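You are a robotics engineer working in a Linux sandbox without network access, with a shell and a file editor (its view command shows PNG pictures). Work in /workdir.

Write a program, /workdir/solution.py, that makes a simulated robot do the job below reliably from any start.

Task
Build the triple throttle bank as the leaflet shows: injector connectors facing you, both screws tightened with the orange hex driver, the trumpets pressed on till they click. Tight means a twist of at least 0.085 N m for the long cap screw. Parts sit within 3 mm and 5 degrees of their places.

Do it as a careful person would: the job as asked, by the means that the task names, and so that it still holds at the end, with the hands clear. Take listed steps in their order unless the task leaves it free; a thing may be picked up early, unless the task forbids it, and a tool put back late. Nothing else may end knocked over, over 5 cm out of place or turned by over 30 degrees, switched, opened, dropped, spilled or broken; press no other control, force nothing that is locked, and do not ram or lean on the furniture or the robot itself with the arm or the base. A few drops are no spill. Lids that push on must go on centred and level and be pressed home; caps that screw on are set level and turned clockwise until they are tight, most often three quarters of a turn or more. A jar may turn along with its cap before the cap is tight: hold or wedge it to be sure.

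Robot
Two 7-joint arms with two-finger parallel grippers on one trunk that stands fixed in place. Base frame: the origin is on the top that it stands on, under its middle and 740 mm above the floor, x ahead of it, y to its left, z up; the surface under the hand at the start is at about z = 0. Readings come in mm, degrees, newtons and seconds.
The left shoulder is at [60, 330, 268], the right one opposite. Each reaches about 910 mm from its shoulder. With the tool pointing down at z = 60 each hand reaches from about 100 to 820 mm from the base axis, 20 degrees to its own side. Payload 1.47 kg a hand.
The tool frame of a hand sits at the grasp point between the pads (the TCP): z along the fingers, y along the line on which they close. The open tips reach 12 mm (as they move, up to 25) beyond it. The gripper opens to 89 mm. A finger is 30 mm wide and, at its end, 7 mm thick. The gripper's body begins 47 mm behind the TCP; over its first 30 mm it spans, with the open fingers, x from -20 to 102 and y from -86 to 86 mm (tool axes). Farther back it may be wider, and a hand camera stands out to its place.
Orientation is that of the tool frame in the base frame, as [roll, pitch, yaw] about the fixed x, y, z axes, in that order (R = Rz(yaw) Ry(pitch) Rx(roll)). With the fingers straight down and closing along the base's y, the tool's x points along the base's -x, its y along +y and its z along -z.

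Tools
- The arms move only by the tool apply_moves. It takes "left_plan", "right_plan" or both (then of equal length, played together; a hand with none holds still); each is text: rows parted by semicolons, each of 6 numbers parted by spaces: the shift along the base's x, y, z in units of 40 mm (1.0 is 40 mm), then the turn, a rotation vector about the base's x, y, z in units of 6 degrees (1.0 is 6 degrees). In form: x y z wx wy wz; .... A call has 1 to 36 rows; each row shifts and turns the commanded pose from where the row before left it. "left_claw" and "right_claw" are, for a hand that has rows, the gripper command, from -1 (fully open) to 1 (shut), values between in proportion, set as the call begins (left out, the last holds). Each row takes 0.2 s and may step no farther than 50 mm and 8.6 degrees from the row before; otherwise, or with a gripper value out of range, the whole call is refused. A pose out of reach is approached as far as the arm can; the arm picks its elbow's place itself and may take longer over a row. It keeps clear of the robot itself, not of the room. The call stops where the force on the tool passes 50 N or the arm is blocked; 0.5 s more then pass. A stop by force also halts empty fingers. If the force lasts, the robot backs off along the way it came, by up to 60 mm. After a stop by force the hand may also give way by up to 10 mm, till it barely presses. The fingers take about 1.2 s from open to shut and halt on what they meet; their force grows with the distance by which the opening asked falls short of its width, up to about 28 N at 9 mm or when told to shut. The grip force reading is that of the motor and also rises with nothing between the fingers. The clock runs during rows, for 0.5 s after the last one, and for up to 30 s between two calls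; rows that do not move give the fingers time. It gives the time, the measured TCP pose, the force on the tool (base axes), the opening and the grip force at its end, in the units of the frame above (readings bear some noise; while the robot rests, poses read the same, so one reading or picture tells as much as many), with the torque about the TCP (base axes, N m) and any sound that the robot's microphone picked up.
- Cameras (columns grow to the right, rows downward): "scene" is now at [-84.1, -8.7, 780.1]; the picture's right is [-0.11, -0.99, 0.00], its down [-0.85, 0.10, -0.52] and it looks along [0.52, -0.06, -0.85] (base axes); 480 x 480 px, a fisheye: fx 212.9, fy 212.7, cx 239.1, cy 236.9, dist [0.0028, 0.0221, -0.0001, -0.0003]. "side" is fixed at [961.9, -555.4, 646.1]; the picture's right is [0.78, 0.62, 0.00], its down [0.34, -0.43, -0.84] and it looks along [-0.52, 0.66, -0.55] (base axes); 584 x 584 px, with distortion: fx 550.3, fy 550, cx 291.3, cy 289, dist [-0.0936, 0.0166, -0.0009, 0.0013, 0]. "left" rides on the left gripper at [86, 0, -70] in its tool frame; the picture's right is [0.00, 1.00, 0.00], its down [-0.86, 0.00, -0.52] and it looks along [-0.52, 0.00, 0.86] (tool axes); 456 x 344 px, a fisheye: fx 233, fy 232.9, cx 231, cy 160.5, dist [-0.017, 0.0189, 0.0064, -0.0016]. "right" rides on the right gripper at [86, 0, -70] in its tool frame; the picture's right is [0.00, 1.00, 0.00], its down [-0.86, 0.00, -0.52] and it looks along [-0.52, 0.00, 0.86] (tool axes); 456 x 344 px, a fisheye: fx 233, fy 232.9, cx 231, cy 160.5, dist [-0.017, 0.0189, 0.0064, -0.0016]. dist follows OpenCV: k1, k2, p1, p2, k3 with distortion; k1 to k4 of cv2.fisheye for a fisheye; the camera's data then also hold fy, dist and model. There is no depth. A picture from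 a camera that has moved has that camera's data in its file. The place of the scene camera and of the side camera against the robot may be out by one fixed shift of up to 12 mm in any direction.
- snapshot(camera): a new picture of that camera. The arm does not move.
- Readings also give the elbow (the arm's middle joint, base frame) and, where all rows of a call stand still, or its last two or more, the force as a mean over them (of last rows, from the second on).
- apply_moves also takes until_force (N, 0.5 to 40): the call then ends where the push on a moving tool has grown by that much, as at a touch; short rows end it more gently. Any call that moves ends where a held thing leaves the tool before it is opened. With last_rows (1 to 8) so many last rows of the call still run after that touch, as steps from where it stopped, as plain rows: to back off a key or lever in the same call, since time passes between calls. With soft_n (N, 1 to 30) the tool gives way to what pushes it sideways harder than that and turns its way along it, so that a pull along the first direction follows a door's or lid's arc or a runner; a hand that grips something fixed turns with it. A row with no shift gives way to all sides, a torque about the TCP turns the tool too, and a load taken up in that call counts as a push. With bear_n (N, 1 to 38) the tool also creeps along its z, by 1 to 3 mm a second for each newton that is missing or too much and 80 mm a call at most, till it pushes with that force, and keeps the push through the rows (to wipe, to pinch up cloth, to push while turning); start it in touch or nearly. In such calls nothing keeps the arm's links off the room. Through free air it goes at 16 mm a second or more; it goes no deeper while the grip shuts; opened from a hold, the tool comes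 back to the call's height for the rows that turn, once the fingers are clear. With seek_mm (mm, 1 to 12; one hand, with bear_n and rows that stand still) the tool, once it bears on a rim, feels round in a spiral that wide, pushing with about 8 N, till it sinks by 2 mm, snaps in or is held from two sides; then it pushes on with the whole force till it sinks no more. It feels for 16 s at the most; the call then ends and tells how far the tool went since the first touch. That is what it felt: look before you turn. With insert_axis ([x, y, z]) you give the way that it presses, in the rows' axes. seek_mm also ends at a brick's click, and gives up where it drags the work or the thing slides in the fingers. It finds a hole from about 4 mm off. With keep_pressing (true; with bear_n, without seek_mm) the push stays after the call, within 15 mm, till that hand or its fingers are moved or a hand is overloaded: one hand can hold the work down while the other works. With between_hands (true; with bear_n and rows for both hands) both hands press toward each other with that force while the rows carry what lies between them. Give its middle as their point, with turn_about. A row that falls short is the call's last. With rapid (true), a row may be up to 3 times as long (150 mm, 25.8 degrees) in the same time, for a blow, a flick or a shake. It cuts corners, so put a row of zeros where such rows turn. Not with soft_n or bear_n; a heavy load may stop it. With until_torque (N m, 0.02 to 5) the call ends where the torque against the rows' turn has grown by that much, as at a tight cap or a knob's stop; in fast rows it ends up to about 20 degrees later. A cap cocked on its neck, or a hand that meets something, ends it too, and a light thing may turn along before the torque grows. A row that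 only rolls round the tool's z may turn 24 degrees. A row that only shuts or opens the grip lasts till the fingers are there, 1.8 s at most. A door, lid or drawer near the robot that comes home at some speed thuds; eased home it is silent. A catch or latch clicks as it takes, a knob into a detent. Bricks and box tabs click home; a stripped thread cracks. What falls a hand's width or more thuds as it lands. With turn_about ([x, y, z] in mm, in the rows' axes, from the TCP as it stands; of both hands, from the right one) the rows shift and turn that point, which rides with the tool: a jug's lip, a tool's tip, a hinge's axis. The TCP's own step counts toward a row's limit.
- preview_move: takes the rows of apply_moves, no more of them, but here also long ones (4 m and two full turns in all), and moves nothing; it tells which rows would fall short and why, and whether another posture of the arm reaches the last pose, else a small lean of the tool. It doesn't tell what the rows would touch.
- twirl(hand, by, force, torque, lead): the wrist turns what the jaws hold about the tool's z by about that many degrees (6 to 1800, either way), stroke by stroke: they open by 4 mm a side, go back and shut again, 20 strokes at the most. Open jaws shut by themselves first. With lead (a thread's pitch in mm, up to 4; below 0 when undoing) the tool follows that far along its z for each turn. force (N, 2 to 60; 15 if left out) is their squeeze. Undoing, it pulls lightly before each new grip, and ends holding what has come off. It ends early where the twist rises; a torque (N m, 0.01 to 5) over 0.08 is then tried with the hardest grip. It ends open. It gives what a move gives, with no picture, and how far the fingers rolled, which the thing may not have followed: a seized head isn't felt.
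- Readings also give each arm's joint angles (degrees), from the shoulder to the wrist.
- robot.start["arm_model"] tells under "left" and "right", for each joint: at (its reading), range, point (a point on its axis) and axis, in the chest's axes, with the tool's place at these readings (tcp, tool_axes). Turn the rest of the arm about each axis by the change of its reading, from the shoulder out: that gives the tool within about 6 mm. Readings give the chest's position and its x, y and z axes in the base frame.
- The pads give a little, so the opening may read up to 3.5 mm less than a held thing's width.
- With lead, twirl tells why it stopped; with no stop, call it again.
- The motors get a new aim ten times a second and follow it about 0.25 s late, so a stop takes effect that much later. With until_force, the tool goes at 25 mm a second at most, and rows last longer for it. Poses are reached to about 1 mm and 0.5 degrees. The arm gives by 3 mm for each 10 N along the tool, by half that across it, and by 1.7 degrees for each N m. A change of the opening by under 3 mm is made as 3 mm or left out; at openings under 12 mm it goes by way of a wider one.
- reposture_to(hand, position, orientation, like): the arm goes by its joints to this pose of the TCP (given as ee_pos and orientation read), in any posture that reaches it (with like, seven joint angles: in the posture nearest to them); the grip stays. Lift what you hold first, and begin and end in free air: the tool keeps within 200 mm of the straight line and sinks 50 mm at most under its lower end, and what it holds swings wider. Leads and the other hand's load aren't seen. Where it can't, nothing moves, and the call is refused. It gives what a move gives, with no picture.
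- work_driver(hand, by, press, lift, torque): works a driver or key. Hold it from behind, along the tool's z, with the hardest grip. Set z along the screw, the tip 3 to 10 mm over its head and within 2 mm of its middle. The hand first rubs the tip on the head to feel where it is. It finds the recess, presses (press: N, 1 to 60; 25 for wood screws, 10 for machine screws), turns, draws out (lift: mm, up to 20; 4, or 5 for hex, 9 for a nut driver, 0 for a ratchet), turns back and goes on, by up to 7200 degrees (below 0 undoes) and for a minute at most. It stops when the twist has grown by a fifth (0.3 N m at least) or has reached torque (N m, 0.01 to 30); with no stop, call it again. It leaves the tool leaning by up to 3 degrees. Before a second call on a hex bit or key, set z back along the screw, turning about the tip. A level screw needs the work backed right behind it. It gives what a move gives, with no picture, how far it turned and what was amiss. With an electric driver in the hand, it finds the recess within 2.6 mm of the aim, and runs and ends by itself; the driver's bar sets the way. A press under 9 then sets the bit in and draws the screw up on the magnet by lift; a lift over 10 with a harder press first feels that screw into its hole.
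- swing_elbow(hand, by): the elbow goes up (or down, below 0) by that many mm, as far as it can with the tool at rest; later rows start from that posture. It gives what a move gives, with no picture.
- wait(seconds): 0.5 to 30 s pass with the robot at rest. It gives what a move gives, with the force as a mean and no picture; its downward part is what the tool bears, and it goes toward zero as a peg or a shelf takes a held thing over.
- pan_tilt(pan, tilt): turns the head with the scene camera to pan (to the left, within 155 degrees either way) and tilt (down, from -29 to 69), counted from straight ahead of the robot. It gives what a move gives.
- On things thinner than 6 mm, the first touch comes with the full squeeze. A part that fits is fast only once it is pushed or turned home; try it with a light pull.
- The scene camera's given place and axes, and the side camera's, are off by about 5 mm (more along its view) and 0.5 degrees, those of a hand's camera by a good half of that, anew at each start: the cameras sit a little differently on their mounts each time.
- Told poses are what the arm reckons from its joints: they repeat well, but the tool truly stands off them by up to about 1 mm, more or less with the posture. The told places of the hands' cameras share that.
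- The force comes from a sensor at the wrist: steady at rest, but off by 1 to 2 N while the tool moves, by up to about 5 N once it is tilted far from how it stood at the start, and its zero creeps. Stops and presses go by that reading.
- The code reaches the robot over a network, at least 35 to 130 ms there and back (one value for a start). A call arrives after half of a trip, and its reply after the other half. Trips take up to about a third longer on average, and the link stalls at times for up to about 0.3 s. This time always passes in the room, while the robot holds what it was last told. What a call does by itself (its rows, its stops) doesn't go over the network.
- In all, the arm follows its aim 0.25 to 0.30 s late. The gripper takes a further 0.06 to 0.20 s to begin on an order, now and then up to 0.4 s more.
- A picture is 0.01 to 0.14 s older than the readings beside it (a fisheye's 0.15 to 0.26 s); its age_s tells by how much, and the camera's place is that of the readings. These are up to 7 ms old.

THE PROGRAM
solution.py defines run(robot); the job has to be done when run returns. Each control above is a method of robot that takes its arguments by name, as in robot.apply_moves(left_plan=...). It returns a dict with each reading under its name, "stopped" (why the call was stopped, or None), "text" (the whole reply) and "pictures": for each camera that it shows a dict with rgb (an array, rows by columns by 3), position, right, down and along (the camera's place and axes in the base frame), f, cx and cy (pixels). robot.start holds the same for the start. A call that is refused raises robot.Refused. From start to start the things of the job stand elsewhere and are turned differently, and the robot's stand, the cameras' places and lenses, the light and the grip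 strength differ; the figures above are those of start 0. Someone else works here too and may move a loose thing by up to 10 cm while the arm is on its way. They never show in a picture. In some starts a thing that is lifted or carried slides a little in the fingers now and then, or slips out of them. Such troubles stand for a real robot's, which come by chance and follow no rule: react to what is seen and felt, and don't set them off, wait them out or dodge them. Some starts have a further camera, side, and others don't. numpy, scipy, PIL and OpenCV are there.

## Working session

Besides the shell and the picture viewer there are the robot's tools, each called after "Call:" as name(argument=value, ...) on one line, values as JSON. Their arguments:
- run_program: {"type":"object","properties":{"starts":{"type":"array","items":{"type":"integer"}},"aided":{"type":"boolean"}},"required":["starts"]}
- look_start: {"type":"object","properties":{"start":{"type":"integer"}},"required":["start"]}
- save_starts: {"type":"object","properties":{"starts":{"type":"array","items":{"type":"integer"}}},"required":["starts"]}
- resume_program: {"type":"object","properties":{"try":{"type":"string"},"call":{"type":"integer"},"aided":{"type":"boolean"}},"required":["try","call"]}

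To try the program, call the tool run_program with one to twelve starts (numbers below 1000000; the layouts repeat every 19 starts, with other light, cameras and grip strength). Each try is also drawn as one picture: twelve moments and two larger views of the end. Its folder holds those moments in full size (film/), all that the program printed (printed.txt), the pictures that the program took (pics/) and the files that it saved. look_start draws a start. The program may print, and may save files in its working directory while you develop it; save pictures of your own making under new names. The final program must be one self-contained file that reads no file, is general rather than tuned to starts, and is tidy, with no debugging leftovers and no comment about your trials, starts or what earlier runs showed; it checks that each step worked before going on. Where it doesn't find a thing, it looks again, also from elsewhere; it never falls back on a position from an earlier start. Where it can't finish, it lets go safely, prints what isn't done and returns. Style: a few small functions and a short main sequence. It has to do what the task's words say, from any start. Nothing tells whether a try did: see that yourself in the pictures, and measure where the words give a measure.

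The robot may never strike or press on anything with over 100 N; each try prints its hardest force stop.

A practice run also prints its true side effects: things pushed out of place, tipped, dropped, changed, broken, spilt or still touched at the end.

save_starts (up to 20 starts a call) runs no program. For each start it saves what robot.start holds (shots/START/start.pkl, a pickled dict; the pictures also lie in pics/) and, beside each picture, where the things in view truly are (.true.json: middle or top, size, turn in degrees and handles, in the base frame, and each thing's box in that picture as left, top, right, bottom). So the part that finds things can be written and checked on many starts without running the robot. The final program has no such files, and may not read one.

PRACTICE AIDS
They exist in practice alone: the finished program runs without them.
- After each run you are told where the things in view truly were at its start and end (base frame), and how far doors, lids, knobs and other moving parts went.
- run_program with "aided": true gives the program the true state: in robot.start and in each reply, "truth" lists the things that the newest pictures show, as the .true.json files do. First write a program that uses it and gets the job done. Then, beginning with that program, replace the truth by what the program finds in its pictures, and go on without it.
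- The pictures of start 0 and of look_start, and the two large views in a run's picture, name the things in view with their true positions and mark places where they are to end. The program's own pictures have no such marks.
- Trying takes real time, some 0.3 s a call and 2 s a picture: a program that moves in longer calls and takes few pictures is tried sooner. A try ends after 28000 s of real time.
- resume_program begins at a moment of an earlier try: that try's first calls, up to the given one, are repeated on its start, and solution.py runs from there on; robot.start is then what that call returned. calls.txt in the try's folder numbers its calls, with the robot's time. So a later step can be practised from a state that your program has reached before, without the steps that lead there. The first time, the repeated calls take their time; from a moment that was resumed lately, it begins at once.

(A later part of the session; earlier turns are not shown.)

```bash
cd /workdir && cat src/a_geometry.py src/b_things.py src/c_vision.py
```

```text
"""Builds the triple throttle bank: seals, injectors, spacers, rail, screws, trumpets.

Poses are 4 x 4 matrices in the base frame; lengths are in mm, angles in degrees.
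"""
from collections import namedtuple
from itertools import product

import cv2
import numpy as np
from numpy.linalg import inv, norm
from scipy.spatial.transform import Rotation


class Trouble(Exception):
    """A step that did not work."""


# ---------------------------------------------------------------- geometry

def pose(x=0, y=0, z=0, rx=0, ry=0, rz=0):
    """A shift and a turn (as a rotation vector)."""
    T = np.eye(4)
    T[:3, :3] = cv2.Rodrigues(np.radians([float(rx), ry, rz]))[0]
    T[:3, 3] = x, y, z
    return T


def apply(T, points):
    return np.asarray(points, float) @ T[:3, :3].T + T[:3, 3]


def place(T):
    return T[:3, 3]


def heading(T):
    return np.degrees(np.arctan2(T[1, 0], T[0, 0]))


def turn_between(a, b):
    """The rotation vector, in base axes, that turns pose a into pose b."""
    return Rotation.from_matrix(b[:3, :3] @ a[:3, :3].T).as_rotvec(degrees=True)


def wrap(angle):
    return (angle + 180) % 360 - 180


def highest(scored):
    return max(scored, key=lambda entry: entry[0])


def circle(r, z, x=0, y=0, n=24):
    a = np.arange(n) * 2 * np.pi / n
    return np.c_[x + r * np.cos(a), y + r * np.sin(a), np.full(n, z)]


def tube(r, z0, z1, x=0, y=0, n=24):
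    return np.vstack([circle(r, z0, x, y, n), circle(r, z1, x, y, n)])


def block(xs, ys, zs):
    return np.array(list(product(xs, ys, zs)), float)


def rim(r, z, x=0, y=0, bright_inside=True):
    """A round edge as pairs of points, with its brighter side to the left."""
    points = circle(r, z, x, y, int(12 + 1.5 * r))[::1 if bright_inside else -1]
    return np.stack([points, np.roll(points, -1, 0)], 1)


# ---------------------------------------------------------------- the things

BENCH_RGB = np.array([54, 82, 100])
# The mix of R, G, B that brings a colour out, and its bounds in (log R/G, log B/G).
COLOURS = {
    "red": ((1, -1, 0), (0.4, -0.5), (9, 0.7)),
    "green": ((-0.4, 1, -0.6), (-9, -9), (-0.5, -0.25)),
    "brass": ((0.5, 0.5, -1), (-0.3, -9), (0.6, -0.3)),
    "blue": ((0, -1.2, 1), (-9, 0.42), (0.2, 9)),
    "orange": ((1, 0, -1), (0.3, -9), (9, -0.25)),
    "grey": ((0.33, 0.33, 0.33), (-0.16, -0.16), (0.16, 0.16)),
    "bench": (None, (-0.6, 0.03), (-0.2, 0.33)),
}

Part = namedtuple("Part", "kind pose score", defaults=[1])
Grip = namedtuple("Grip", "tips width squeeze yaws aside", defaults=(0, None, 0))


class Kind:
    """A part's looks, as it stands upright, and how it is held.

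    solids are the convex pieces in its colour, extra those in others, marks the edges on its faces.
    """

    def __init__(self, name, colour, grip, solids, extra=(), marks=(), outlined=True, headings=1, foot=0):
        self.name, self.colour, self.grip, self.solids, self.extra = name, colour, grip, solids, extra
        self.marks, self.outlined, self.round = marks, outlined, headings == 1
        self.rests = [pose(z=foot, rz=a) for a in np.arange(headings) * 360 / headings]
        self.corners = np.vstack([*solids, *extra])
        self.height = self.corners[:, 2].max()

    def edges(self, view, T):
        outline = [view.outline(self.solids, T, self.extra)] if self.outlined else []
        return np.vstack([*outline, *self.marks])


SEAL = Kind("seal", "red", Grip(6.5, 22, 21), [tube(12.5, 0, 12)])
INJECTOR = Kind("injector", "green", Grip(55, 12, yaws=range(-90, 91, 15)),
                [tube(9.85, 22.4, 51), apply(pose(z=35.4, ry=-24), block((4, 22), (-6.7, 6.7), (-3.1, 3.1)))],
                [tube(8, 0, 20), tube(6, 51, 68)], headings=18)
SPACER = Kind("spacer", "brass", Grip(14, 14.6), [tube(7.3, 0, 30)],
              marks=[rim(7.4, 29.7), rim(3.3, 29.7, bright_inside=False)], outlined=False)
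RAIL = Kind("rail", "red", Grip(17, 18, yaws=(-90, 90)),
            [block((-8.5, 8.5), (y, y + 12.5), (15, 31.5)) for y in np.arange(-100, 100, 12.5)]
            + [np.vstack([tube(8, 0, 5, 25, y), block([0], (y - 8, y + 8), (0, 5))]) for y in (-40, 40)],
            [tube(11, 0, 14, 0, y) for y in (-80, 0, 80)] + [tube(6, 17, 29, 0, y) for y in (-106, 112, 124)],
            [rim(3.6, 4.5, 25, y, False) for y in (-40, 40)], headings=48)
SCREW = Kind("screw", "grey", Grip(42, 10, aside=-6), [tube(3, 0, 45), tube(5, 45, 51)],
             marks=[rim(2.9, 50.5, bright_inside=False)], outlined=False, foot=4)
DRIVER = Kind("driver", "orange", Grip(100, 27, yaws=range(-120, 181, 60)),
              [np.vstack([circle(r, z, n=6) for r, z in ((8.2, 73), (15.5, 87), (15.5, 145.5), (13.5, 151))])],
              [tube(3, 0, 73)], [rim(8.7, 151.6, bright_inside=False)], headings=9, foot=4)
TRUMPET = Kind("trumpet", "blue", Grip(28, 53.6),
               [tube(24.2, 0, 13), tube(20, 13, 43), tube(26.8, 43.3, 46)])

SEATS = [(0, y) for y in (-80, 0, 80)]
POSTS = [(25, y) for y in (-40, 40)]
BORES = [(-50, y) for y in (-80, 0, 80)]
BODY_EDGES = np.vstack(
    [rim(16.6, 49, *at) for at in SEATS] + [rim(8.1, 44, *at, False) for at in SEATS]
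    + [rim(11.6, 66, *at) for at in POSTS] + [rim(2.85, 59, *at, False) for at in POSTS]
    + [rim(20.55, 83.5, *at) for at in BORES] + [rim(16.7, 83.5, *at, False) for at in BORES])


def reach_of_tips(width):
    """How far the finger tips stand beyond the TCP at an opening."""
    return np.sqrt(55 ** 2 - (width / 2 - 8.9) ** 2) - 30


def hand_boxes(width):
    """The fingers, their links, the gripper's body and the camera, in tool axes."""
    tip, half, boxes = reach_of_tips(width), width / 2, []
    for side in (-1, 1):
        boxes += [((-15, 15), sorted([side * half, side * (half + 8)]), (tip - 14, tip)),
                  ((-15, 15), sorted([side * half, side * (half + 15)]), (tip - 45, tip - 14)),
                  ((-15, 15), sorted([side * half, side * (half + 40)]), (-77, tip - 45))]
    return boxes + [((-62, 38), (-52, 52), (-150, -47)), ((38, 104), (-18, 18), (-150, -68))]


# ---------------------------------------------------------------- pictures

class View:
    """A hand camera's picture, white-balanced on the bench top."""

    def __init__(self, picture, arm):
        self.arm, self.tool = arm, arm.tool
        self.focal = np.array([picture["f"], picture["fy"]])
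        self.centre = np.array([picture["cx"], picture["cy"]])
        self.bend = np.r_[picture["dist"][::-1], 1]
        self.told = pose(*picture["position"])
        axes = np.array([picture[k] for k in ("right", "down", "along")], float).T
        self.told[:3, :3] = Rotation.from_matrix(axes).as_matrix()
        rgb = cv2.GaussianBlur(picture["rgb"].astype(np.float32), (0, 0), 0.7)
        r, g, b = np.moveaxis(rgb, 2, 0)
        bench = (b > 1.3 * r) & (g > 1.15 * r) & (b < 1.55 * g) & (g > 25)
        self.rgb = rgb * np.float32(BENCH_RGB / np.median(rgb[bench], 0)) if bench.any() else rgb
        level = np.log(self.rgb + 6)
        self.tint = level[..., ::2] - level[..., 1:2]
        rows, columns = np.indices(r.shape)
        lens = np.hypot(columns - self.centre[0], rows - self.centre[1]) < 1.05 * self.focal[0]
        hand = self.draw([block(*b) for b in hand_boxes(arm.width)[:-2]], self.tool)
        self.clear = cv2.erode(np.uint8(lens & ~hand & (rows < 0.85 * len(r))), np.ones((5, 5)),
                               borderValue=0) > 0

    @property
    def eye(self):
        return self.told @ self.arm.lens_fix

    def project(self, points):
        p = apply(inv(self.eye), points)
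        r = np.hypot(p[..., 0], p[..., 1]) + 1e-9
        angle = np.arctan2(r, p[..., 2])
        scale = angle * np.polyval(self.bend, np.minimum(angle, 1.3) ** 2) / r
        return p[..., :2] * scale[..., None] * self.focal + self.centre

    def on_level(self, pixel, z):
        """Where the ray through a pixel meets the height z."""
        d = (pixel - self.centre) / self.focal
        angle = r = norm(d) + 1e-9
        for _ in range(6):
            angle = r / np.polyval(self.bend, angle ** 2)
        ray = self.eye[:3, :3] @ np.r_[np.sin(angle) * d / r, np.cos(angle)]
        return place(self.eye) + ray * (z - self.eye[2, 3]) / min(ray[2], -1e-3)

    def mask(self, colour):
        low, high = COLOURS[colour][1:]
        return (cv2.inRange(self.tint, low, high) > 0) & self.clear

    def channel(self, colour):
        return self.rgb @ np.float32(COLOURS[colour][0])

    def draw(self, solids, T):
        canvas = np.zeros(self.rgb.shape[:2], np.uint8)
        for solid in solids:
            corners = np.int32(self.project(apply(T, solid)) * 8)
            cv2.fillConvexPoly(canvas, cv2.convexHull(corners), 1, shift=3)
        return canvas > 0

    def outline(self, solids, T, hiding=()):
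        """The silhouette of convex solids as pairs of points in their own frame."""
        edges = []
        for solid in solids:
            corners = np.float32(self.project(apply(T, solid)))
            order = cv2.convexHull(corners, clockwise=True, returnPoints=False)[:, 0]
            for i, j in zip(order, np.roll(order, -1)):
                run = np.linspace(solid[i], solid[j], 2 + int(norm(corners[i] - corners[j]) / 3))
                edges += zip(run, run[1:])
        edges = np.array(edges)
        pixel, outward = self.edge_pixels(apply(T, edges))
        return edges[sample(self.draw([*solids, *hiding], T), pixel + 2.5 * outward) < 0.5]

    def edge_pixels(self, edges):
        """Each edge's middle in the picture and the way to its darker side."""
        along = self.project(edges[:, 1]) - self.project(edges[:, 0])
        along /= norm(along, axis=1, keepdims=True) + 1e-9
        return self.project(edges.mean(1)), along[:, ::-1] * [-1, 1]


def sample(image, pixels):
    pixels = np.float32(pixels)
    flat = pixels.ndim == 2
    values = cv2.remap(np.float32(image), pixels[None] if flat else pixels, None, cv2.INTER_LINEAR)
    return values[0] if flat else values


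def nearest_edges(image, pixel, outward, reach):
    """How far outward the picture falls most steeply, and how steeply."""
    steps = np.arange(-reach - 1, reach + 1.01, 0.5)
    profile = sample(image, pixel[:, None] + steps[:, None] * outward[:, None])
    slope, steps = profile[:, :-2] - profile[:, 2:], steps[2:-2]
    before, here, after = slope[:, :-2], slope[:, 1:-1], slope[:, 2:]
    peaks = np.where((here >= before) & (here > after), np.maximum(here, 0), 0)
    best = np.arange(len(pixel)), (peaks * np.exp(-0.5 * (steps / reach) ** 2)).argmax(1)
    fine = 0.25 * (before - after)[best] / np.minimum((before - 2 * here + after)[best], -1e-6)
    return steps[best[1]] + np.clip(fine, -0.5, 0.5), peaks[best]


def fit(views, edges_of, colour, T, freedom, axes=None, reach=6, lens=0):
    """Moves the pose T till its edges lie on those in the pictures.

    freedom is the spread allowed in each shift and turn about axes; with lens, the camera's
    mount is fitted too. Returns the pose and the share of edges that were found.
    """
    axes = pose(*place(T)) if axes is None else axes
    spread = np.r_[freedom, np.multiply(lens, [4, 4, 4, 1, 1, 1]), 0.3] + 1e-5
    images, total = [view.channel(colour) for view in views], np.zeros(13)
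    for reach in np.round(2 * np.geomspace(reach, 2, 7)) / 2:
        rows = []
        for view, image in zip(views, images):
            edges = apply(T, edges_of(view, T))
            if len(edges) == 0:
                continue
            pixel, outward = view.edge_pixels(edges)
            points = edges.mean(1)
            pull = np.stack([((view.project(points + e) - pixel) * outward).sum(1) * 10
                             for e in 0.1 * np.eye(3)], 1)
            own, camera = (np.c_[pull @ F[:3, :3],
                                 np.radians(np.cross(points - place(F), pull) @ F[:3, :3])]
                           for F in (axes, view.eye))
            offset, strength = nearest_edges(image, pixel, outward, reach)
            table = np.c_[own, -camera, np.ones(len(own)), offset - total[12], strength]
            rows += list(table[sample(view.clear, pixel) > 0.9])
        if len(rows) < 8:
            return T, 0.0
        rows = np.array(rows)
        J, offset, strength = rows[:, :13], rows[:, 13], rows[:, 14]
        strength = np.clip(strength / max(2, 0.6 * np.percentile(strength, 75)), 0, 1)
        weight = 3 * strength / (1 + (offset / (0.4 * reach)) ** 2) ** 2
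        step = np.linalg.solve(J.T @ (J * weight[:, None]) + np.diag(spread ** -2),
                               J.T @ (weight * offset) - total / spread ** 2)
        total += step
        T = axes @ pose(*step[:6]) @ inv(axes) @ T
        if lens:
            views[0].arm.lens_fix = views[0].arm.lens_fix @ pose(*step[6:12])
    return T, np.mean((strength > 0.4) & (abs(offset) < 1.2))


def overlap(a, b):
    return np.count_nonzero(a & b) / max(1, np.count_nonzero(a | b))


def centroid(mask):
    m = cv2.moments(np.uint8(mask), True)
    return np.array([m["m10"], m["m01"]]) / max(1, m["m00"])


def blobs(view, colour):
    """The patches of a colour, with their holes filled."""
    mask = cv2.morphologyEx(np.uint8(view.mask(colour)), cv2.MORPH_CLOSE, np.ones((3, 3)))
    for contour in cv2.findContours(mask, cv2.RETR_EXTERNAL, cv2.CHAIN_APPROX_SIMPLE)[0]:
        if cv2.contourArea(contour) > 25:
            yield cv2.drawContours(np.zeros_like(mask), [contour], 0, 1, -1) > 0


def recognise(view, kind, blob):
    """How well a part at rest covers a patch, and in which pose it does so best."""
    def scored(T):
        return overlap(blob, view.draw(kind.solids, T) & view.clear), T

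    found, middle, pixel = [(0, None)], np.vstack(kind.solids).mean(0), centroid(blob)
    for T in kind.rests:
        z = apply(T, middle)[2]
        seen = view.on_level(pixel, z)
        T = pose(*(seen - apply(T, middle))) @ T
        drawn = view.draw(kind.solids, T)
        if 0.4 < np.count_nonzero(blob) / max(1, np.count_nonzero(drawn)) < 1.8:
            found.append(scored(pose(*(seen - view.on_level(centroid(drawn), z))) @ T))
    best = highest(found)
    for step in (8, 8, 4, 4, 2, 2, 1) if best[0] > 0.4 else ():
        for x, y, turn in step * np.eye(3)[:3 - kind.round]:
            best = highest([best, scored(best[1] @ pose(x, y, rz=turn / 2)),
                            scored(best[1] @ pose(-x, -y, rz=-turn / 2))])
    return best


def fit_part(views, part, freedom=None, **options):
    """A part moved onto its edges in the pictures; its score is the share of them found."""
    kind = part.kind
    freedom = (4, 4, 0, 0, 0, 0 if kind.round else 8) if freedom is None else freedom
    return Part(kind, *fit(views, kind.edges, kind.colour, part.pose, freedom, **options))
```

```bash
cd /workdir && cat src/d_search.py src/e_arm.py
```

```text
# ---------------------------------------------------------------- finding things on the bench

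CELL = 2.0
GRID = np.stack(np.meshgrid(np.arange(100, 700, CELL), np.arange(-660, 660, CELL), indexing="ij"), -1)


def flatten(view, image, z):
    """A picture laid out on the grid at the height z."""
    return sample(image * view.clear, view.project(np.dstack([GRID, np.full(GRID.shape[:2], z)])))


def best_pose(layers, headings):
    """The place and heading at which the spots of all layers score highest."""
    best = (-np.inf, None)
    for a in headings:
        score = sum(np.roll(image, -np.rint(apply(pose(rz=a), [*spot, 0])[:2] / CELL).astype(int), (0, 1))
                    for image, spots in layers for spot in spots)
        at = np.unravel_index(score.argmax(), score.shape)
        best = max(best, (score[at], pose(*GRID[at], rz=a)), key=lambda b: b[0])
    return best


def ring_response(flat, rings):
    """How strongly the grid shows rings of (radius, weight) round each cell."""
    distance = CELL * np.hypot(*np.mgrid[-14:15, -14:15])
    bands = [(abs(distance - r) < 1.6, weight) for r, weight in rings]
    return cv2.filter2D(flat, -1, sum(weight * band / band.sum() for band, weight in bands))


def fit_body(views, T, freedom=(9, 9, 0, 0, 0, 3), **options):
    return fit(views, lambda view, T: BODY_EDGES, "grey", T, freedom, **options)


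def find_body(views):
    """The throttle body, known by the bright rims of its bores, seats and posts."""
    found = []
    for view in views:
        grey, layers = view.channel("grey") * view.mask("grey"), []
        for z, r, spots in ((83.5, 18.6, BORES), (49, 14, SEATS), (66, 9.5, POSTS)):
            response = ring_response(flatten(view, grey, z), ((r, 1), (r - 6, -0.5), (r + 6, -0.5)))
            layers.append((np.minimum(cv2.dilate(response, np.ones((2, 2))), 40), spots))
        score, T = best_pose(layers, range(0, 360, 3))
        found.append((score, *fit_body([view], T, reach=3)))
    score, T, share = max(found, key=lambda f: f[0] * f[2])
    return T if share > 0.45 else None


def find_leaflet(views, bare):
    """The leaflet, known by its white front edge and the bare bench round it."""
    white = sum(flatten(view, view.mask("grey") & (view.channel("grey") > 110), 0) for view in views)
    inside = np.float32(np.minimum(white, 1) - 2 * bare)
    front, side = np.linspace(-204, 204, 14), np.linspace(-20, 90, 4)
    layers = [(inside, [(91, y) for y in front] + list(product(side, (-205, 205)))),
              (np.float32(bare), [(101, y) for y in front] + list(product(side, (-215, 215))))]
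    layers = [(cv2.blur(image, (4, 4)), spots) for image, spots in layers]
    rough = heading(best_pose(layers, range(-60, 61, 4))[1])
    score, T = best_pose(layers, rough + np.arange(-3, 3.1))
    return T if score > 22 else None


def on_bench(view, blob):
    """Whether a patch is wholly in view and borders on the bare bench."""
    near = (cv2.dilate(np.uint8(blob), np.ones((13, 13))) > 0) & ~blob
    return view.clear[near].mean() > 0.9 and view.mask("bench")[near].mean() > 0.2


def find_screws(views, spots):
    """The screws among the spots: from every side a head shows a dark recess in a bright ring."""
    def shade(view, r):
        return sample(view.channel("grey"), view.project(spots[:, None] + circle(r, 0, n=8))).mean(1) + 9

    contrast, screws = np.min([np.log(shade(view, 4) / shade(view, 1.2)) for view in views], 0), []
    while contrast.max() > 0.25:
        head = spots[contrast.argmax()]
        contrast[norm(spots - head, axis=1) < 12] = 0
        screws.append(fit_part(views, Part(SCREW, pose(*head) @ pose(z=-SCREW.height)), (1, 1, 0, 0, 0, 0), reach=3))
    return [screw for screw in screws if screw.score > 0.4]


# ---------------------------------------------------------------- the arms

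CAMERA_MOUNT = np.array([86.2, 0, -70])
ELBOW_LIMIT = -88  # a sign hangs behind the robot


def down(x, y, z, yaw=0, lean=0):
    """A tool pose with the fingers down; with lean they point away from the camera's side."""
    return pose(x, y, z, rz=yaw) @ pose(rx=180) @ pose(ry=-lean)


def raised(T, by):
    return pose(z=by) @ T


def gap_to_boxes(points, boxes):
    low, high = np.transpose(boxes, (2, 0, 1))[:, :, None]
    beyond = np.maximum(low - points, points - high)
    return (norm(np.maximum(beyond, 0), axis=2) + np.minimum(beyond.max(2), 0)).min(initial=99)


def gap_to_rod(points, a, b, radius):
    along = np.clip((points - a) @ (b - a) / ((b - a) @ (b - a)), 0, 1)
    return norm(points - a - along[:, None] * (b - a), axis=1).min(initial=999) - radius


class Arm:
    def __init__(self, cell, name):
        self.cell, self.name, self.side = cell, name, 1 if name == "left" else -1
        model, chest = cell.reply["arm_model"][name], pose(*cell.reply["chest position"])
        chest[:3, :3] = np.transpose(cell.reply["chest axes"])
        self.angles0, self.tool0 = np.array(model["at"]), chest @ pose(*model["tcp"])
        self.tool0[:3, :3] = chest[:3, :3] @ np.transpose(model["tool_axes"])
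        self.points0 = apply(chest, model["point"])
        self.axes0 = model["axis"] @ chest[:3, :3].T / norm(model["axis"], axis=1, keepdims=True)
        self.lens_fix, self.offsets, self.held = np.eye(4), [], None

    def read(self, what):
        return np.array(self.cell.reply[f"{self.name}_{what}"], float)

    @property
    def width(self):
        return float(self.read("width"))

    @property
    def tool(self):
        """The tool's pose, in the frame of the camera's readings."""
        T = pose(*(self.read("ee_pos") - np.mean(self.offsets or [0], 0)))
        T[:3, :3] = Rotation.from_euler("xyz", self.read("orientation"), degrees=True).as_matrix()
        return T

    @property
    def load(self):
        """The box round the held part, in tool axes."""
        if self.held is None:
            return []
        points = apply(self.held.pose, self.held.kind.corners)
        return [np.c_[points.min(0), points.max(0)]]

    @property
    def carried(self):
        """The held part, in the base frame."""
        return self.held._replace(pose=self.tool @ self.held.pose)

    def azimuth(self, T):
        x, y, _ = place(T) - self.points0[1]
        return np.degrees(np.arctan2(y, x))

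    def joints(self, angles):
        """The tool's pose and each joint's point and axis."""
        T, points, axes = np.eye(4), [], []
        for point, axis, angle in zip(self.points0, self.axes0, angles - self.angles0):
            points.append(apply(T, point))
            axes.append(T[:3, :3] @ axis)
            turn = pose(0, 0, 0, *axis * angle)
            turn[:3, 3] = point - apply(turn, point)
            T = T @ turn
        return T @ self.tool0, np.array(points), np.array(axes)

    def solve(self, tool, first):
        """The joint angles for a tool pose with the first joint given, if there are any."""
        inward = -self.side * self.azimuth(tool)
        q = np.array([first, 0, inward - first, 125, 0, 55, inward + self.side * heading(tool)])
        for _ in range(25):
            T, points, axes = self.joints(q)
            error = np.r_[(place(tool) - place(T)) / 5, turn_between(T, tool)]
            if abs(error).max() < 0.03:
                q = wrap(q)
                return q if (abs(q) < (120, 65, 110, 172, 90, 140, 162)).all() else None
            J = np.c_[np.radians(np.cross(axes, place(T) - points)) / 5, axes][1:].T
            step = np.linalg.solve(J.T @ J + 1e-3 * np.eye(6), J.T @ error)
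            q[1:] += step * min(1, 25 / abs(step).max())
        return None

    def hand_room(self, tool, width=None):
        """The gap to the things on the bench, of the hand as it is or of the bare hand at an opening."""
        points = apply(inv(tool), self.cell.obstacles)
        points = points[norm(points, axis=1) < 220]
        return gap_to_boxes(points, hand_boxes(width) if width else hand_boxes(self.width) + self.load)

    def link_room(self, angles):
        """The gap between the arm's links and the tall things round it."""
        tool, p, a = self.joints(angles)
        housing = p[1] - 78 * self.side * a[1]
        rods = [(p[1], housing, 52), (housing, housing + 0.4 * (p[2] - housing), 52),
                (p[1], p[2], 52), (p[3], p[4], 56), (p[4] - 45 * a[5], p[4] + 45 * a[5], 48),
                (p[4], apply(tool, (0, 0, -240)), 48), (*apply(tool, [(0, 0, -150), (0, 0, -260)]), 46)]
        tall = self.cell.obstacles[self.cell.obstacles[:, 2] > 110]
        behind = p[3, 0] - 60 * abs(a[3, 0]) - ELBOW_LIMIT
        return min(behind, *(gap_to_rod(tall, *rod) for rod in rods))

    def posture(self, tool):
        """The usual joint angles for a tool pose, or others that leave the links more room."""
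        least = 55 if self.held and self.held.kind is DRIVER else 30  # driving swings the shoulder inward
        usual, best = max(least, -0.6 * self.side * self.azimuth(tool)), (0, None)
        for first in usual + np.array([0, 15, -15, 30, -30, 50, -50]):
            q = self.solve(tool, first)
            if q is not None:
                best = max(best, (self.link_room(q), q), key=lambda b: b[0])
            if best[0] > 15:
                break
        return best[1]

    def way_room(self, way):
        """The least gap on a way by the joints, its two ends apart."""
        stops = np.vstack([np.linspace(a, b, 3 + int(abs(b - a).max() / 3))
                           for a, b in zip(way, way[1:])])
        tools = [self.joints(q)[0] for q in stops]
        low = 55 + max([box[2][1] for box in self.load], default=25)
        gaps = [min(self.hand_room(T), self.link_room(q) + 5, T[2, 3] - low) for T, q in zip(tools, stops)]
        for end in (0, -1):
            gaps[:] = [max(g, 20) if g > min(gaps[end], 8) - 1 and norm(place(T) - place(tools[end])) < 40
                       else g for g, T in zip(gaps, tools)]
        return min(gaps)

    def routes(self, goal):
        yield [goal]
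        for z in (150, 200, 260, 340):
            start, end = ([raised(T, z - T[2, 3])] * int(z > T[2, 3] + 10) for T in (self.tool, goal))
            yield start + end + [goal]
            yield start + [down(420, 330 * self.side, z)] + end + [goal]

    def travel(self, goal):
        """Goes to a pose by the first route that is well clear of everything."""
        best = (2, None, None)
        for route in self.routes(goal):
            way = [self.read("joint angles"), *map(self.posture, route)]
            if all(q is not None for q in way):
                best = max(best, (self.way_room(way), route, way[1:]), key=lambda b: b[0])
            if best[0] > 17:
                break
        if best[1] is None:
            raise Trouble(f"the {self.name} hand has no free way to {place(goal).round()}")
        for T, q in zip(*best[1:]):
            angles = Rotation.from_matrix(T[:3, :3]).as_euler("xyz", degrees=True)
            if self.cell.call("reposture_to", hand=self.name, position=place(T).tolist(),
                              orientation=angles.tolist(), like=q.tolist()):
                raise Trouble(self.cell.reply["stopped"])

    def move(self, goal, step=30, **options):
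        """Goes straight to a pose; tells why it stopped, if it did."""
        shift, turn = place(goal) - place(self.tool), turn_between(self.tool, goal)
        turn[abs(turn) < 0.3] = 0
        rows = min(36, 1 + int(max(norm(shift) / step, norm(turn) / 8)))
        row = " ".join(f"{v:.5f}" for v in np.r_[shift / 40, turn / 6] / rows)
        return self.cell.call("apply_moves", **{f"{self.name}_plan": ";".join([row] * rows)}, **options)

    def settle(self, goal):
        """Goes gently to a pose and makes up for what it falls short by."""
        for share in (1, 0.7, 0.5, 0.4, 0.4):
            error = place(goal) - place(self.tool)
            if norm(error * (1, 1, 0.3)) < 0.45 and norm(turn_between(self.tool, goal)) < 0.6:
                return
            if self.move(pose(*(share - 1) * error) @ goal, 5, until_force=8):
                raise Trouble(f"the {self.name} hand met something")

    def lower(self, by, force, step=2):
        """Goes down till it pushes with that force; tells whether it did."""
        return bool(self.move(raised(self.tool, -by), step, until_force=force))

    def rise(self, by, step=15):
        self.move(raised(self.tool, by), step)

    def grip(self, width):
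        claw = float(np.clip(1 - width / 44.5, -1, 1))
        self.cell.call("apply_moves", **{f"{self.name}_plan": "0 0 0 0 0 0", f"{self.name}_claw": claw})

    def look(self):
        self.cell.call("wait", seconds=0.5)
        picture = self.cell.robot.snapshot(camera=self.name)["pictures"][self.name]
        self.offsets.append(self.read("ee_pos") + self.tool[:3, :3] @ CAMERA_MOUNT - picture["position"])
        return View(picture, self)

    def view_pose(self, point, yaw, distance, lean=0):
        """The tool pose from which the camera sees a point from nearly above."""
        T = down(0, 0, 0, yaw, lean)
        return pose(*(point - apply(T, CAMERA_MOUNT + distance * np.array([-0.3, 0, 0.95])))) @ T

    def park(self):
        goal = down(420, 470 * self.side, 320)
        if norm(place(goal) - place(self.tool)) > 10:
            self.travel(goal)
```

```bash
cd /workdir && cat src/f_cell.py src/g_handling.py
```

```text
# ---------------------------------------------------------------- what is known of the bench

Fixture = namedtuple("Fixture", "pose size")
LOOSE = (RAIL, TRUMPET, DRIVER, INJECTOR, SEAL, SPACER)
SURVEY = [(400, 420), (560, 420), (560, 100), (400, 100)]
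SECOND_SURVEY = [(480, 260), (480, -60), (580, -60), (480, 560), (320, 380)]
SCREW_BLOCK = 105  # the length of the block that the screws stand in


def sheet(xs, ys, z, spacing=8):
    return block(*(np.linspace(a, b, 2 + int((b - a) / spacing)) for a, b in (xs, ys)), [z])


BODY_TOP = np.vstack([sheet((-85, 47), (-150, 150), 12), sheet((-74, -26), (-134, 134), 84)]
                     + [circle(16.6, 49, *at) for at in SEATS] + [circle(11.6, 66, *at) for at in POSTS]
                     + [sheet((-26, x), (y - 4, y + 4), 58) for x, y in POSTS])
WHEEL = [block((-75, -25), (-130, -108), (25, 75))]
LEAFLET_FACE = np.vstack([sheet((-96, 96), (-210, 210), 4, 12),
                          apply(pose(96, ry=60), sheet((-306, 0), (-210, 210), 0, 12))])


def within(T, points, half_x, half_y):
    local = apply(inv(T), points)
    return (abs(local[..., 0]) < half_x) & (abs(local[..., 1]) < half_y)


class Cell:
    """The robot and its picture of the bench."""

    def __init__(self, robot):
        self.robot, self.reply = robot, robot.start
        self.arms = [Arm(self, "right"), Arm(self, "left")]
        self.body = self.leaflet = None
        self.parts, self.built, self.fixtures = [], [], []
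        self.bare = np.zeros(GRID.shape[:2], bool)
        self.update_obstacles()

    def call(self, control, **arguments):
        try:
            self.reply = getattr(self.robot, control)(**arguments)
        except self.robot.Refused as refusal:
            raise Trouble(str(refusal)) from None
        return self.reply["stopped"]

    def arm_for(self, T):
        """The arm on the side of a pose, with the other one out of its way."""
        arm, other = self.arms[::-1] if T[1, 3] > 0 else self.arms
        other.park()
        return arm

    def update_obstacles(self, without=None):
        clouds = [apply(p.pose, p.kind.corners) for p in self.parts + self.built if p is not without]
        clouds += [apply(f.pose, sheet(*np.outer(f.size, (-0.5, 0.5)), 32)) for f in self.fixtures]
        clouds += [apply(T, cloud) for T, cloud in ((self.body, BODY_TOP), (self.leaflet, LEAFLET_FACE))
                   if T is not None]
        self.obstacles = np.vstack(clouds + [np.empty((0, 3))])

    def forget(self, part):
        self.parts = [p for p in self.parts if p is not part]
        self.update_obstacles()

    def renew(self, old, new):
        self.parts.append(new)
        self.forget(old)
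        return new

    def add(self, part):
        self.built.append(part)
        self.update_obstacles()

    def find(self, kind):
        """The loose part of a kind that was seen best; it is searched for if none is known."""
        for _ in self.searches(kind):
            found = [(p.score, p) for p in self.parts if p.kind is kind]
            if found:
                return highest(found)[1]
        raise Trouble(f"no {kind.name} was found")

    def searches(self, kind):
        """Looks for a kind of part from one place after another."""
        yield
        if kind is SCREW:
            for fixture in sorted(self.fixtures, key=lambda f: abs(max(f.size) - SCREW_BLOCK)):
                yield self.scan_for_screws(fixture)
        for x, y in SURVEY + SECOND_SURVEY:
            for arm in self.arms:
                yield self.note(self.sweep(self.arm_for(pose(y=arm.side)), [(x, y)])[0])

    def scan_for_screws(self, fixture):
        arm, views = self.arm_for(fixture.pose), []
        arm.grip(89)
        for yaw in (-60, 0, 60):
            try:
                arm.travel(down(*place(fixture.pose)[:2], 120, yaw))
                views.append(arm.look())
            except Trouble:
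                continue
        if len(views) > 1:
            spots = sheet(*np.outer(fixture.size, (-0.5, 0.5)), SCREW.height + 4, 0.8)
            self.parts += find_screws(views, apply(fixture.pose, spots))
            self.update_obstacles()

    def free_spot(self, arm):
        """The place in easy reach that lies farthest from everything."""
        spots = block(range(400, 590, 15), arm.side * np.arange(120, 560, 15), [0])
        return highest((norm(self.obstacles[:, :2] - s[:2], axis=1).min(), s) for s in spots)[1]

    def taken(self, points, margin):
        """Which points lie under the body or the leaflet."""
        return (within(self.body @ pose(-19), points, 66 + margin, 150 + margin)
                | within(self.leaflet, points, 96 + margin, 210 + margin))

    def note(self, view):
        """Brings the list of loose parts up to date with a picture."""
        bench = view.mask("bench")
        drawn = [view.draw(p.kind.solids, p.pose) for p in self.parts]
        self.parts = [p for p, d in zip(self.parts, drawn) if d.sum() < 30 or bench[d].mean() < 0.75]
        for kind in LOOSE:
            mounted = view.draw(WHEEL * (kind is SPACER), self.body)
            for part in self.built:
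                mounted |= view.draw(part.kind.solids * (part.kind.colour == kind.colour), part.pose)
            for blob in blobs(view, kind.colour):
                if mounted[blob].mean() > 0.3 or not on_bench(view, blob):
                    continue
                score, T = recognise(view, kind, blob)
                if score < 0.55 or self.taken(place(T), -3) or (abs(place(T))[:2] > (680, 640)).any():
                    continue
                rivals = [p for p in self.parts if p.kind.colour == kind.colour and
                          norm((apply(p.pose, p.kind.corners) - place(T))[:, :2], axis=1).min() < 18
                          or p.kind is kind and norm(place(p.pose) - place(T)) < 30]
                score -= norm(place(view.eye) - place(T)) / 1000
                if all(p.kind is kind and p.score < score or kind is RAIL is not p.kind for p in rivals):
                    self.parts = [p for p in self.parts if not any(p is r for r in rivals)]
                    self.parts.append(Part(kind, T, score))
        self.update_obstacles()

    def find_fixtures(self):
        """Whatever else stands on the bench, as boxes."""
        points = np.dstack([GRID, np.zeros(GRID.shape[:2])])
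        covered = np.uint8(~self.bare & ~self.taken(points, 8))
        for part in self.parts:
            if part.kind is not DRIVER:
                cells = (apply(part.pose, part.kind.corners)[:, :2] - GRID[0, 0]) / CELL
                cv2.fillConvexPoly(covered, cv2.convexHull(np.int32(cells[:, ::-1])), 0)
        covered = cv2.morphologyEx(covered, cv2.MORPH_OPEN, np.ones((9, 9)))
        self.fixtures = []
        for contour in cv2.findContours(covered, cv2.RETR_EXTERNAL, cv2.CHAIN_APPROX_SIMPLE)[0]:
            middle, size, angle = cv2.minAreaRect(np.float32(GRID[0, 0] + CELL * contour[:, 0, ::-1]))
            if 25 < min(size) and max(size) < 250 and 250 < middle[0] < 640:
                self.fixtures.append(Fixture(pose(*middle, rz=angle), np.array(size)))
        self.update_obstacles()

    def sweep(self, arm, spots):
        views = []
        for x, y in spots:
            arm.travel(down(x, y * arm.side, 300))
            views.append(arm.look())
        return views

    def map_bench(self, views):
        self.bare = np.max([flatten(view, view.mask("bench"), 0) for view in views], 0) > 0.5
        self.leaflet = find_leaflet(views, self.bare)
        self.update_obstacles()

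    def calibrate(self, arm, body):
        """Fits the camera's mount, and the body as this arm sees it, from several sides."""
        views = []
        for y, yaw, distance in ((-90, 0, 125), (0, -70, 170), (0, 0, 210), (0, 70, 170), (90, 0, 125)):
            arm.travel(arm.view_pose(apply(body, (-15, y, 70)), yaw, distance))
            views.append(arm.look())
        for reach in (8, 3):
            body, share = fit_body(views, body, reach=reach, lens=1)
        if share < 0.6:
            raise Trouble("the throttle body is not seen clearly")
        arm.body = self.body = body

    def survey(self):
        """Each hand looks over its side of the bench and is calibrated on the body."""
        views = []
        self.arms[1].park()
        for arm in self.arms:
            own = self.sweep(arm, SURVEY)
            body = find_body(own)
            if body is None:
                own += self.sweep(arm, SECOND_SURVEY[:3])
                body = find_body(own)
            if body is None:
                raise Trouble("the throttle body was not found")
            views += own
            self.body = body
            self.map_bench(views)
            self.calibrate(arm, body)
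            arm.park()
        self.map_bench(views)
        if self.leaflet is None:
            raise Trouble("the leaflet was not found, so the arms cannot keep clear of it")
        for view in views:
            self.note(view)
        self.find_fixtures()


# ---------------------------------------------------------------- taking and setting down

CLEAR_HEIGHT = 85  # finger tips at this height pass over all loose parts but the driver
TAKE_GAP, RELEASE_GAP = 16, 9  # how much wider than a part the fingers open
ANY_YAW = range(-180, 180, 15)
PECKS = [(0, 0)] + [p[:2] for r, n in ((0.8, 6), (1.6, 10), (2.5, 14)) for p in circle(r, 0, n=n)]


def roomiest(arm, options, width):
    """Of (cost, tool pose) options, one that the arm reaches with room round the hand."""
    rooms = [min(arm.hand_room(T, width), 10) for _, T in options]
    for room, (cost, T) in sorted(zip(rooms, options), key=lambda o: o[1][0] - o[0]):
        if room > 1 and all(arm.posture(raised(T, z)) is not None for z in (0, 80)):
            return T
    return None


def grasp(arm, part, yaws, leans):
    """The best tool pose for taking a part, if there is one."""
    grip, options = part.kind.grip, []
    for yaw, lean in product(yaws, leans):
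        T = down(0, 0, 0, heading(part.pose) + yaw, lean)
        pad = (8 if lean else grip.aside, 0, reach_of_tips(grip.width))
        T = pose(*(apply(part.pose, (0, 0, grip.tips)) - apply(T, pad))) @ T
        options.append((abs(wrap(heading(T) - arm.azimuth(T))) / 40 + abs(wrap(yaw)) / 60 + lean / 4, T))
    arm.cell.update_obstacles(without=part)
    tool = roomiest(arm, options, grip.width + TAKE_GAP)
    arm.cell.update_obstacles()
    return tool


def plan_grasp(arm, part):
    """A tool pose for taking a part, and whether the part can be mounted from that grip."""
    tool = grasp(arm, part, part.kind.grip.yaws or ANY_YAW, [0])
    if tool is not None:
        return tool, True
    yaws = part.kind.grip.yaws if part.kind in (RAIL, DRIVER) else ANY_YAW
    tool = grasp(arm, part, yaws, [0, 10, 20, 30, -15])
    if tool is None:
        raise Trouble(f"the {part.kind.name} at {place(part.pose)[:2].round()} cannot be reached")
    return tool, False


def above(tool, part, tips):
    """A grasp's tool pose, raised till the finger tips are at that height."""
    return raised(tool, tips - part.pose[2, 3] - part.kind.grip.tips)


def sight(arm, part):
    """Looks for a part where it was last seen; gives it as it is now, or None."""
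    tool, _ = plan_grasp(arm, part)
    arm.travel(above(tool, part, part.kind.height + 130))
    view = arm.look()
    if part.kind is SCREW:
        return part
    arm.cell.forget(part)
    arm.cell.note(view)
    near = [p for p in arm.cell.parts if p.kind is part.kind and norm(place(p.pose) - place(part.pose)) < 40]
    return arm.cell.renew(near[0], fit_part([view], near[0])) if near else None


def close_in(arm, part):
    """Brings the open hand over a part, looking as it comes; gives the part, or None if it is gone."""
    views = []
    for tips in (max(CLEAR_HEIGHT, part.kind.height + 30), part.kind.height + part.pose[2, 3] + 10):
        goal = above(plan_grasp(arm, part)[0], part, tips)
        if views:
            arm.settle(goal)
        else:
            arm.grip(part.kind.grip.width + TAKE_GAP)
            arm.travel(goal)
        views.append(arm.look())
        seen = fit_part(views[-1:], part, reach=5)
        if seen.score < 0.4:
            return None
        part = arm.cell.renew(part, seen)
    return part


def take(arm, part):
    """Grips a part, notes how it sits in the hand and lifts it; tells whether it can be mounted so."""
    grip = part.kind.grip
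    tool, final = plan_grasp(arm, part)
    arm.settle(raised(tool, arm.tool[2, 3] - tool[2, 3]))
    arm.settle(tool)
    arm.grip(grip.squeeze)
    if abs(arm.width - grip.width) > 3:
        arm.grip(grip.width + TAKE_GAP)
        arm.rise(60)
        raise Trouble(f"the {part.kind.name} was missed")
    arm.cell.forget(part)
    seen = fit_part([arm.look()], part, reach=4)
    arm.held = Part(part.kind, inv(arm.tool) @ seen.pose, seen.score)
    if part.kind is DRIVER:
        arm.cell.stand = seen.pose
    arm.rise(10, 4)
    arm.rise(70)
    return final


def let_go(arm, lift=50):
    """Opens the hand and lifts it clear; gives the part as it was left."""
    part = arm.carried
    arm.grip(part.kind.grip.width + RELEASE_GAP)
    arm.held = None
    arm.rise(lift, 10)
    return part


def set_aside(arm):
    """Stands the held part on a free spot of the bench, from where it is easy to take."""
    cell, kind = arm.cell, arm.held.kind
    spot = cell.free_spot(arm)
    options = [(abs(yaw) / 20, pose(*spot, rz=yaw) @ inv(arm.held.pose)) for yaw in ANY_YAW]
    tool = roomiest(arm, [(cost + abs(heading(T)) / 30, T) for cost, T in options], kind.grip.width + TAKE_GAP)
    if tool is None:
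        raise Trouble(f"there is no room to set the {kind.name} down")
    arm.travel(raised(tool, 80))
    arm.move(raised(tool, 10), 5, until_force=6) or arm.lower(11, 4, 1)
    cell.parts.append(let_go(arm, CLEAR_HEIGHT))
    cell.update_obstacles()


def fetch(cell, kind):
    """Gets a part of a kind into a hand, held so that it can be mounted; gives the arm."""
    for _ in range(8):
        part = cell.find(kind)
        arm = cell.arm_for(part.pose)
        part = sight(arm, part)
        part = part and close_in(arm, part)
        if part and take(arm, part):
            return arm
        if arm.held:
            set_aside(arm)
    raise Trouble(f"no {kind.name} could be picked up")
```

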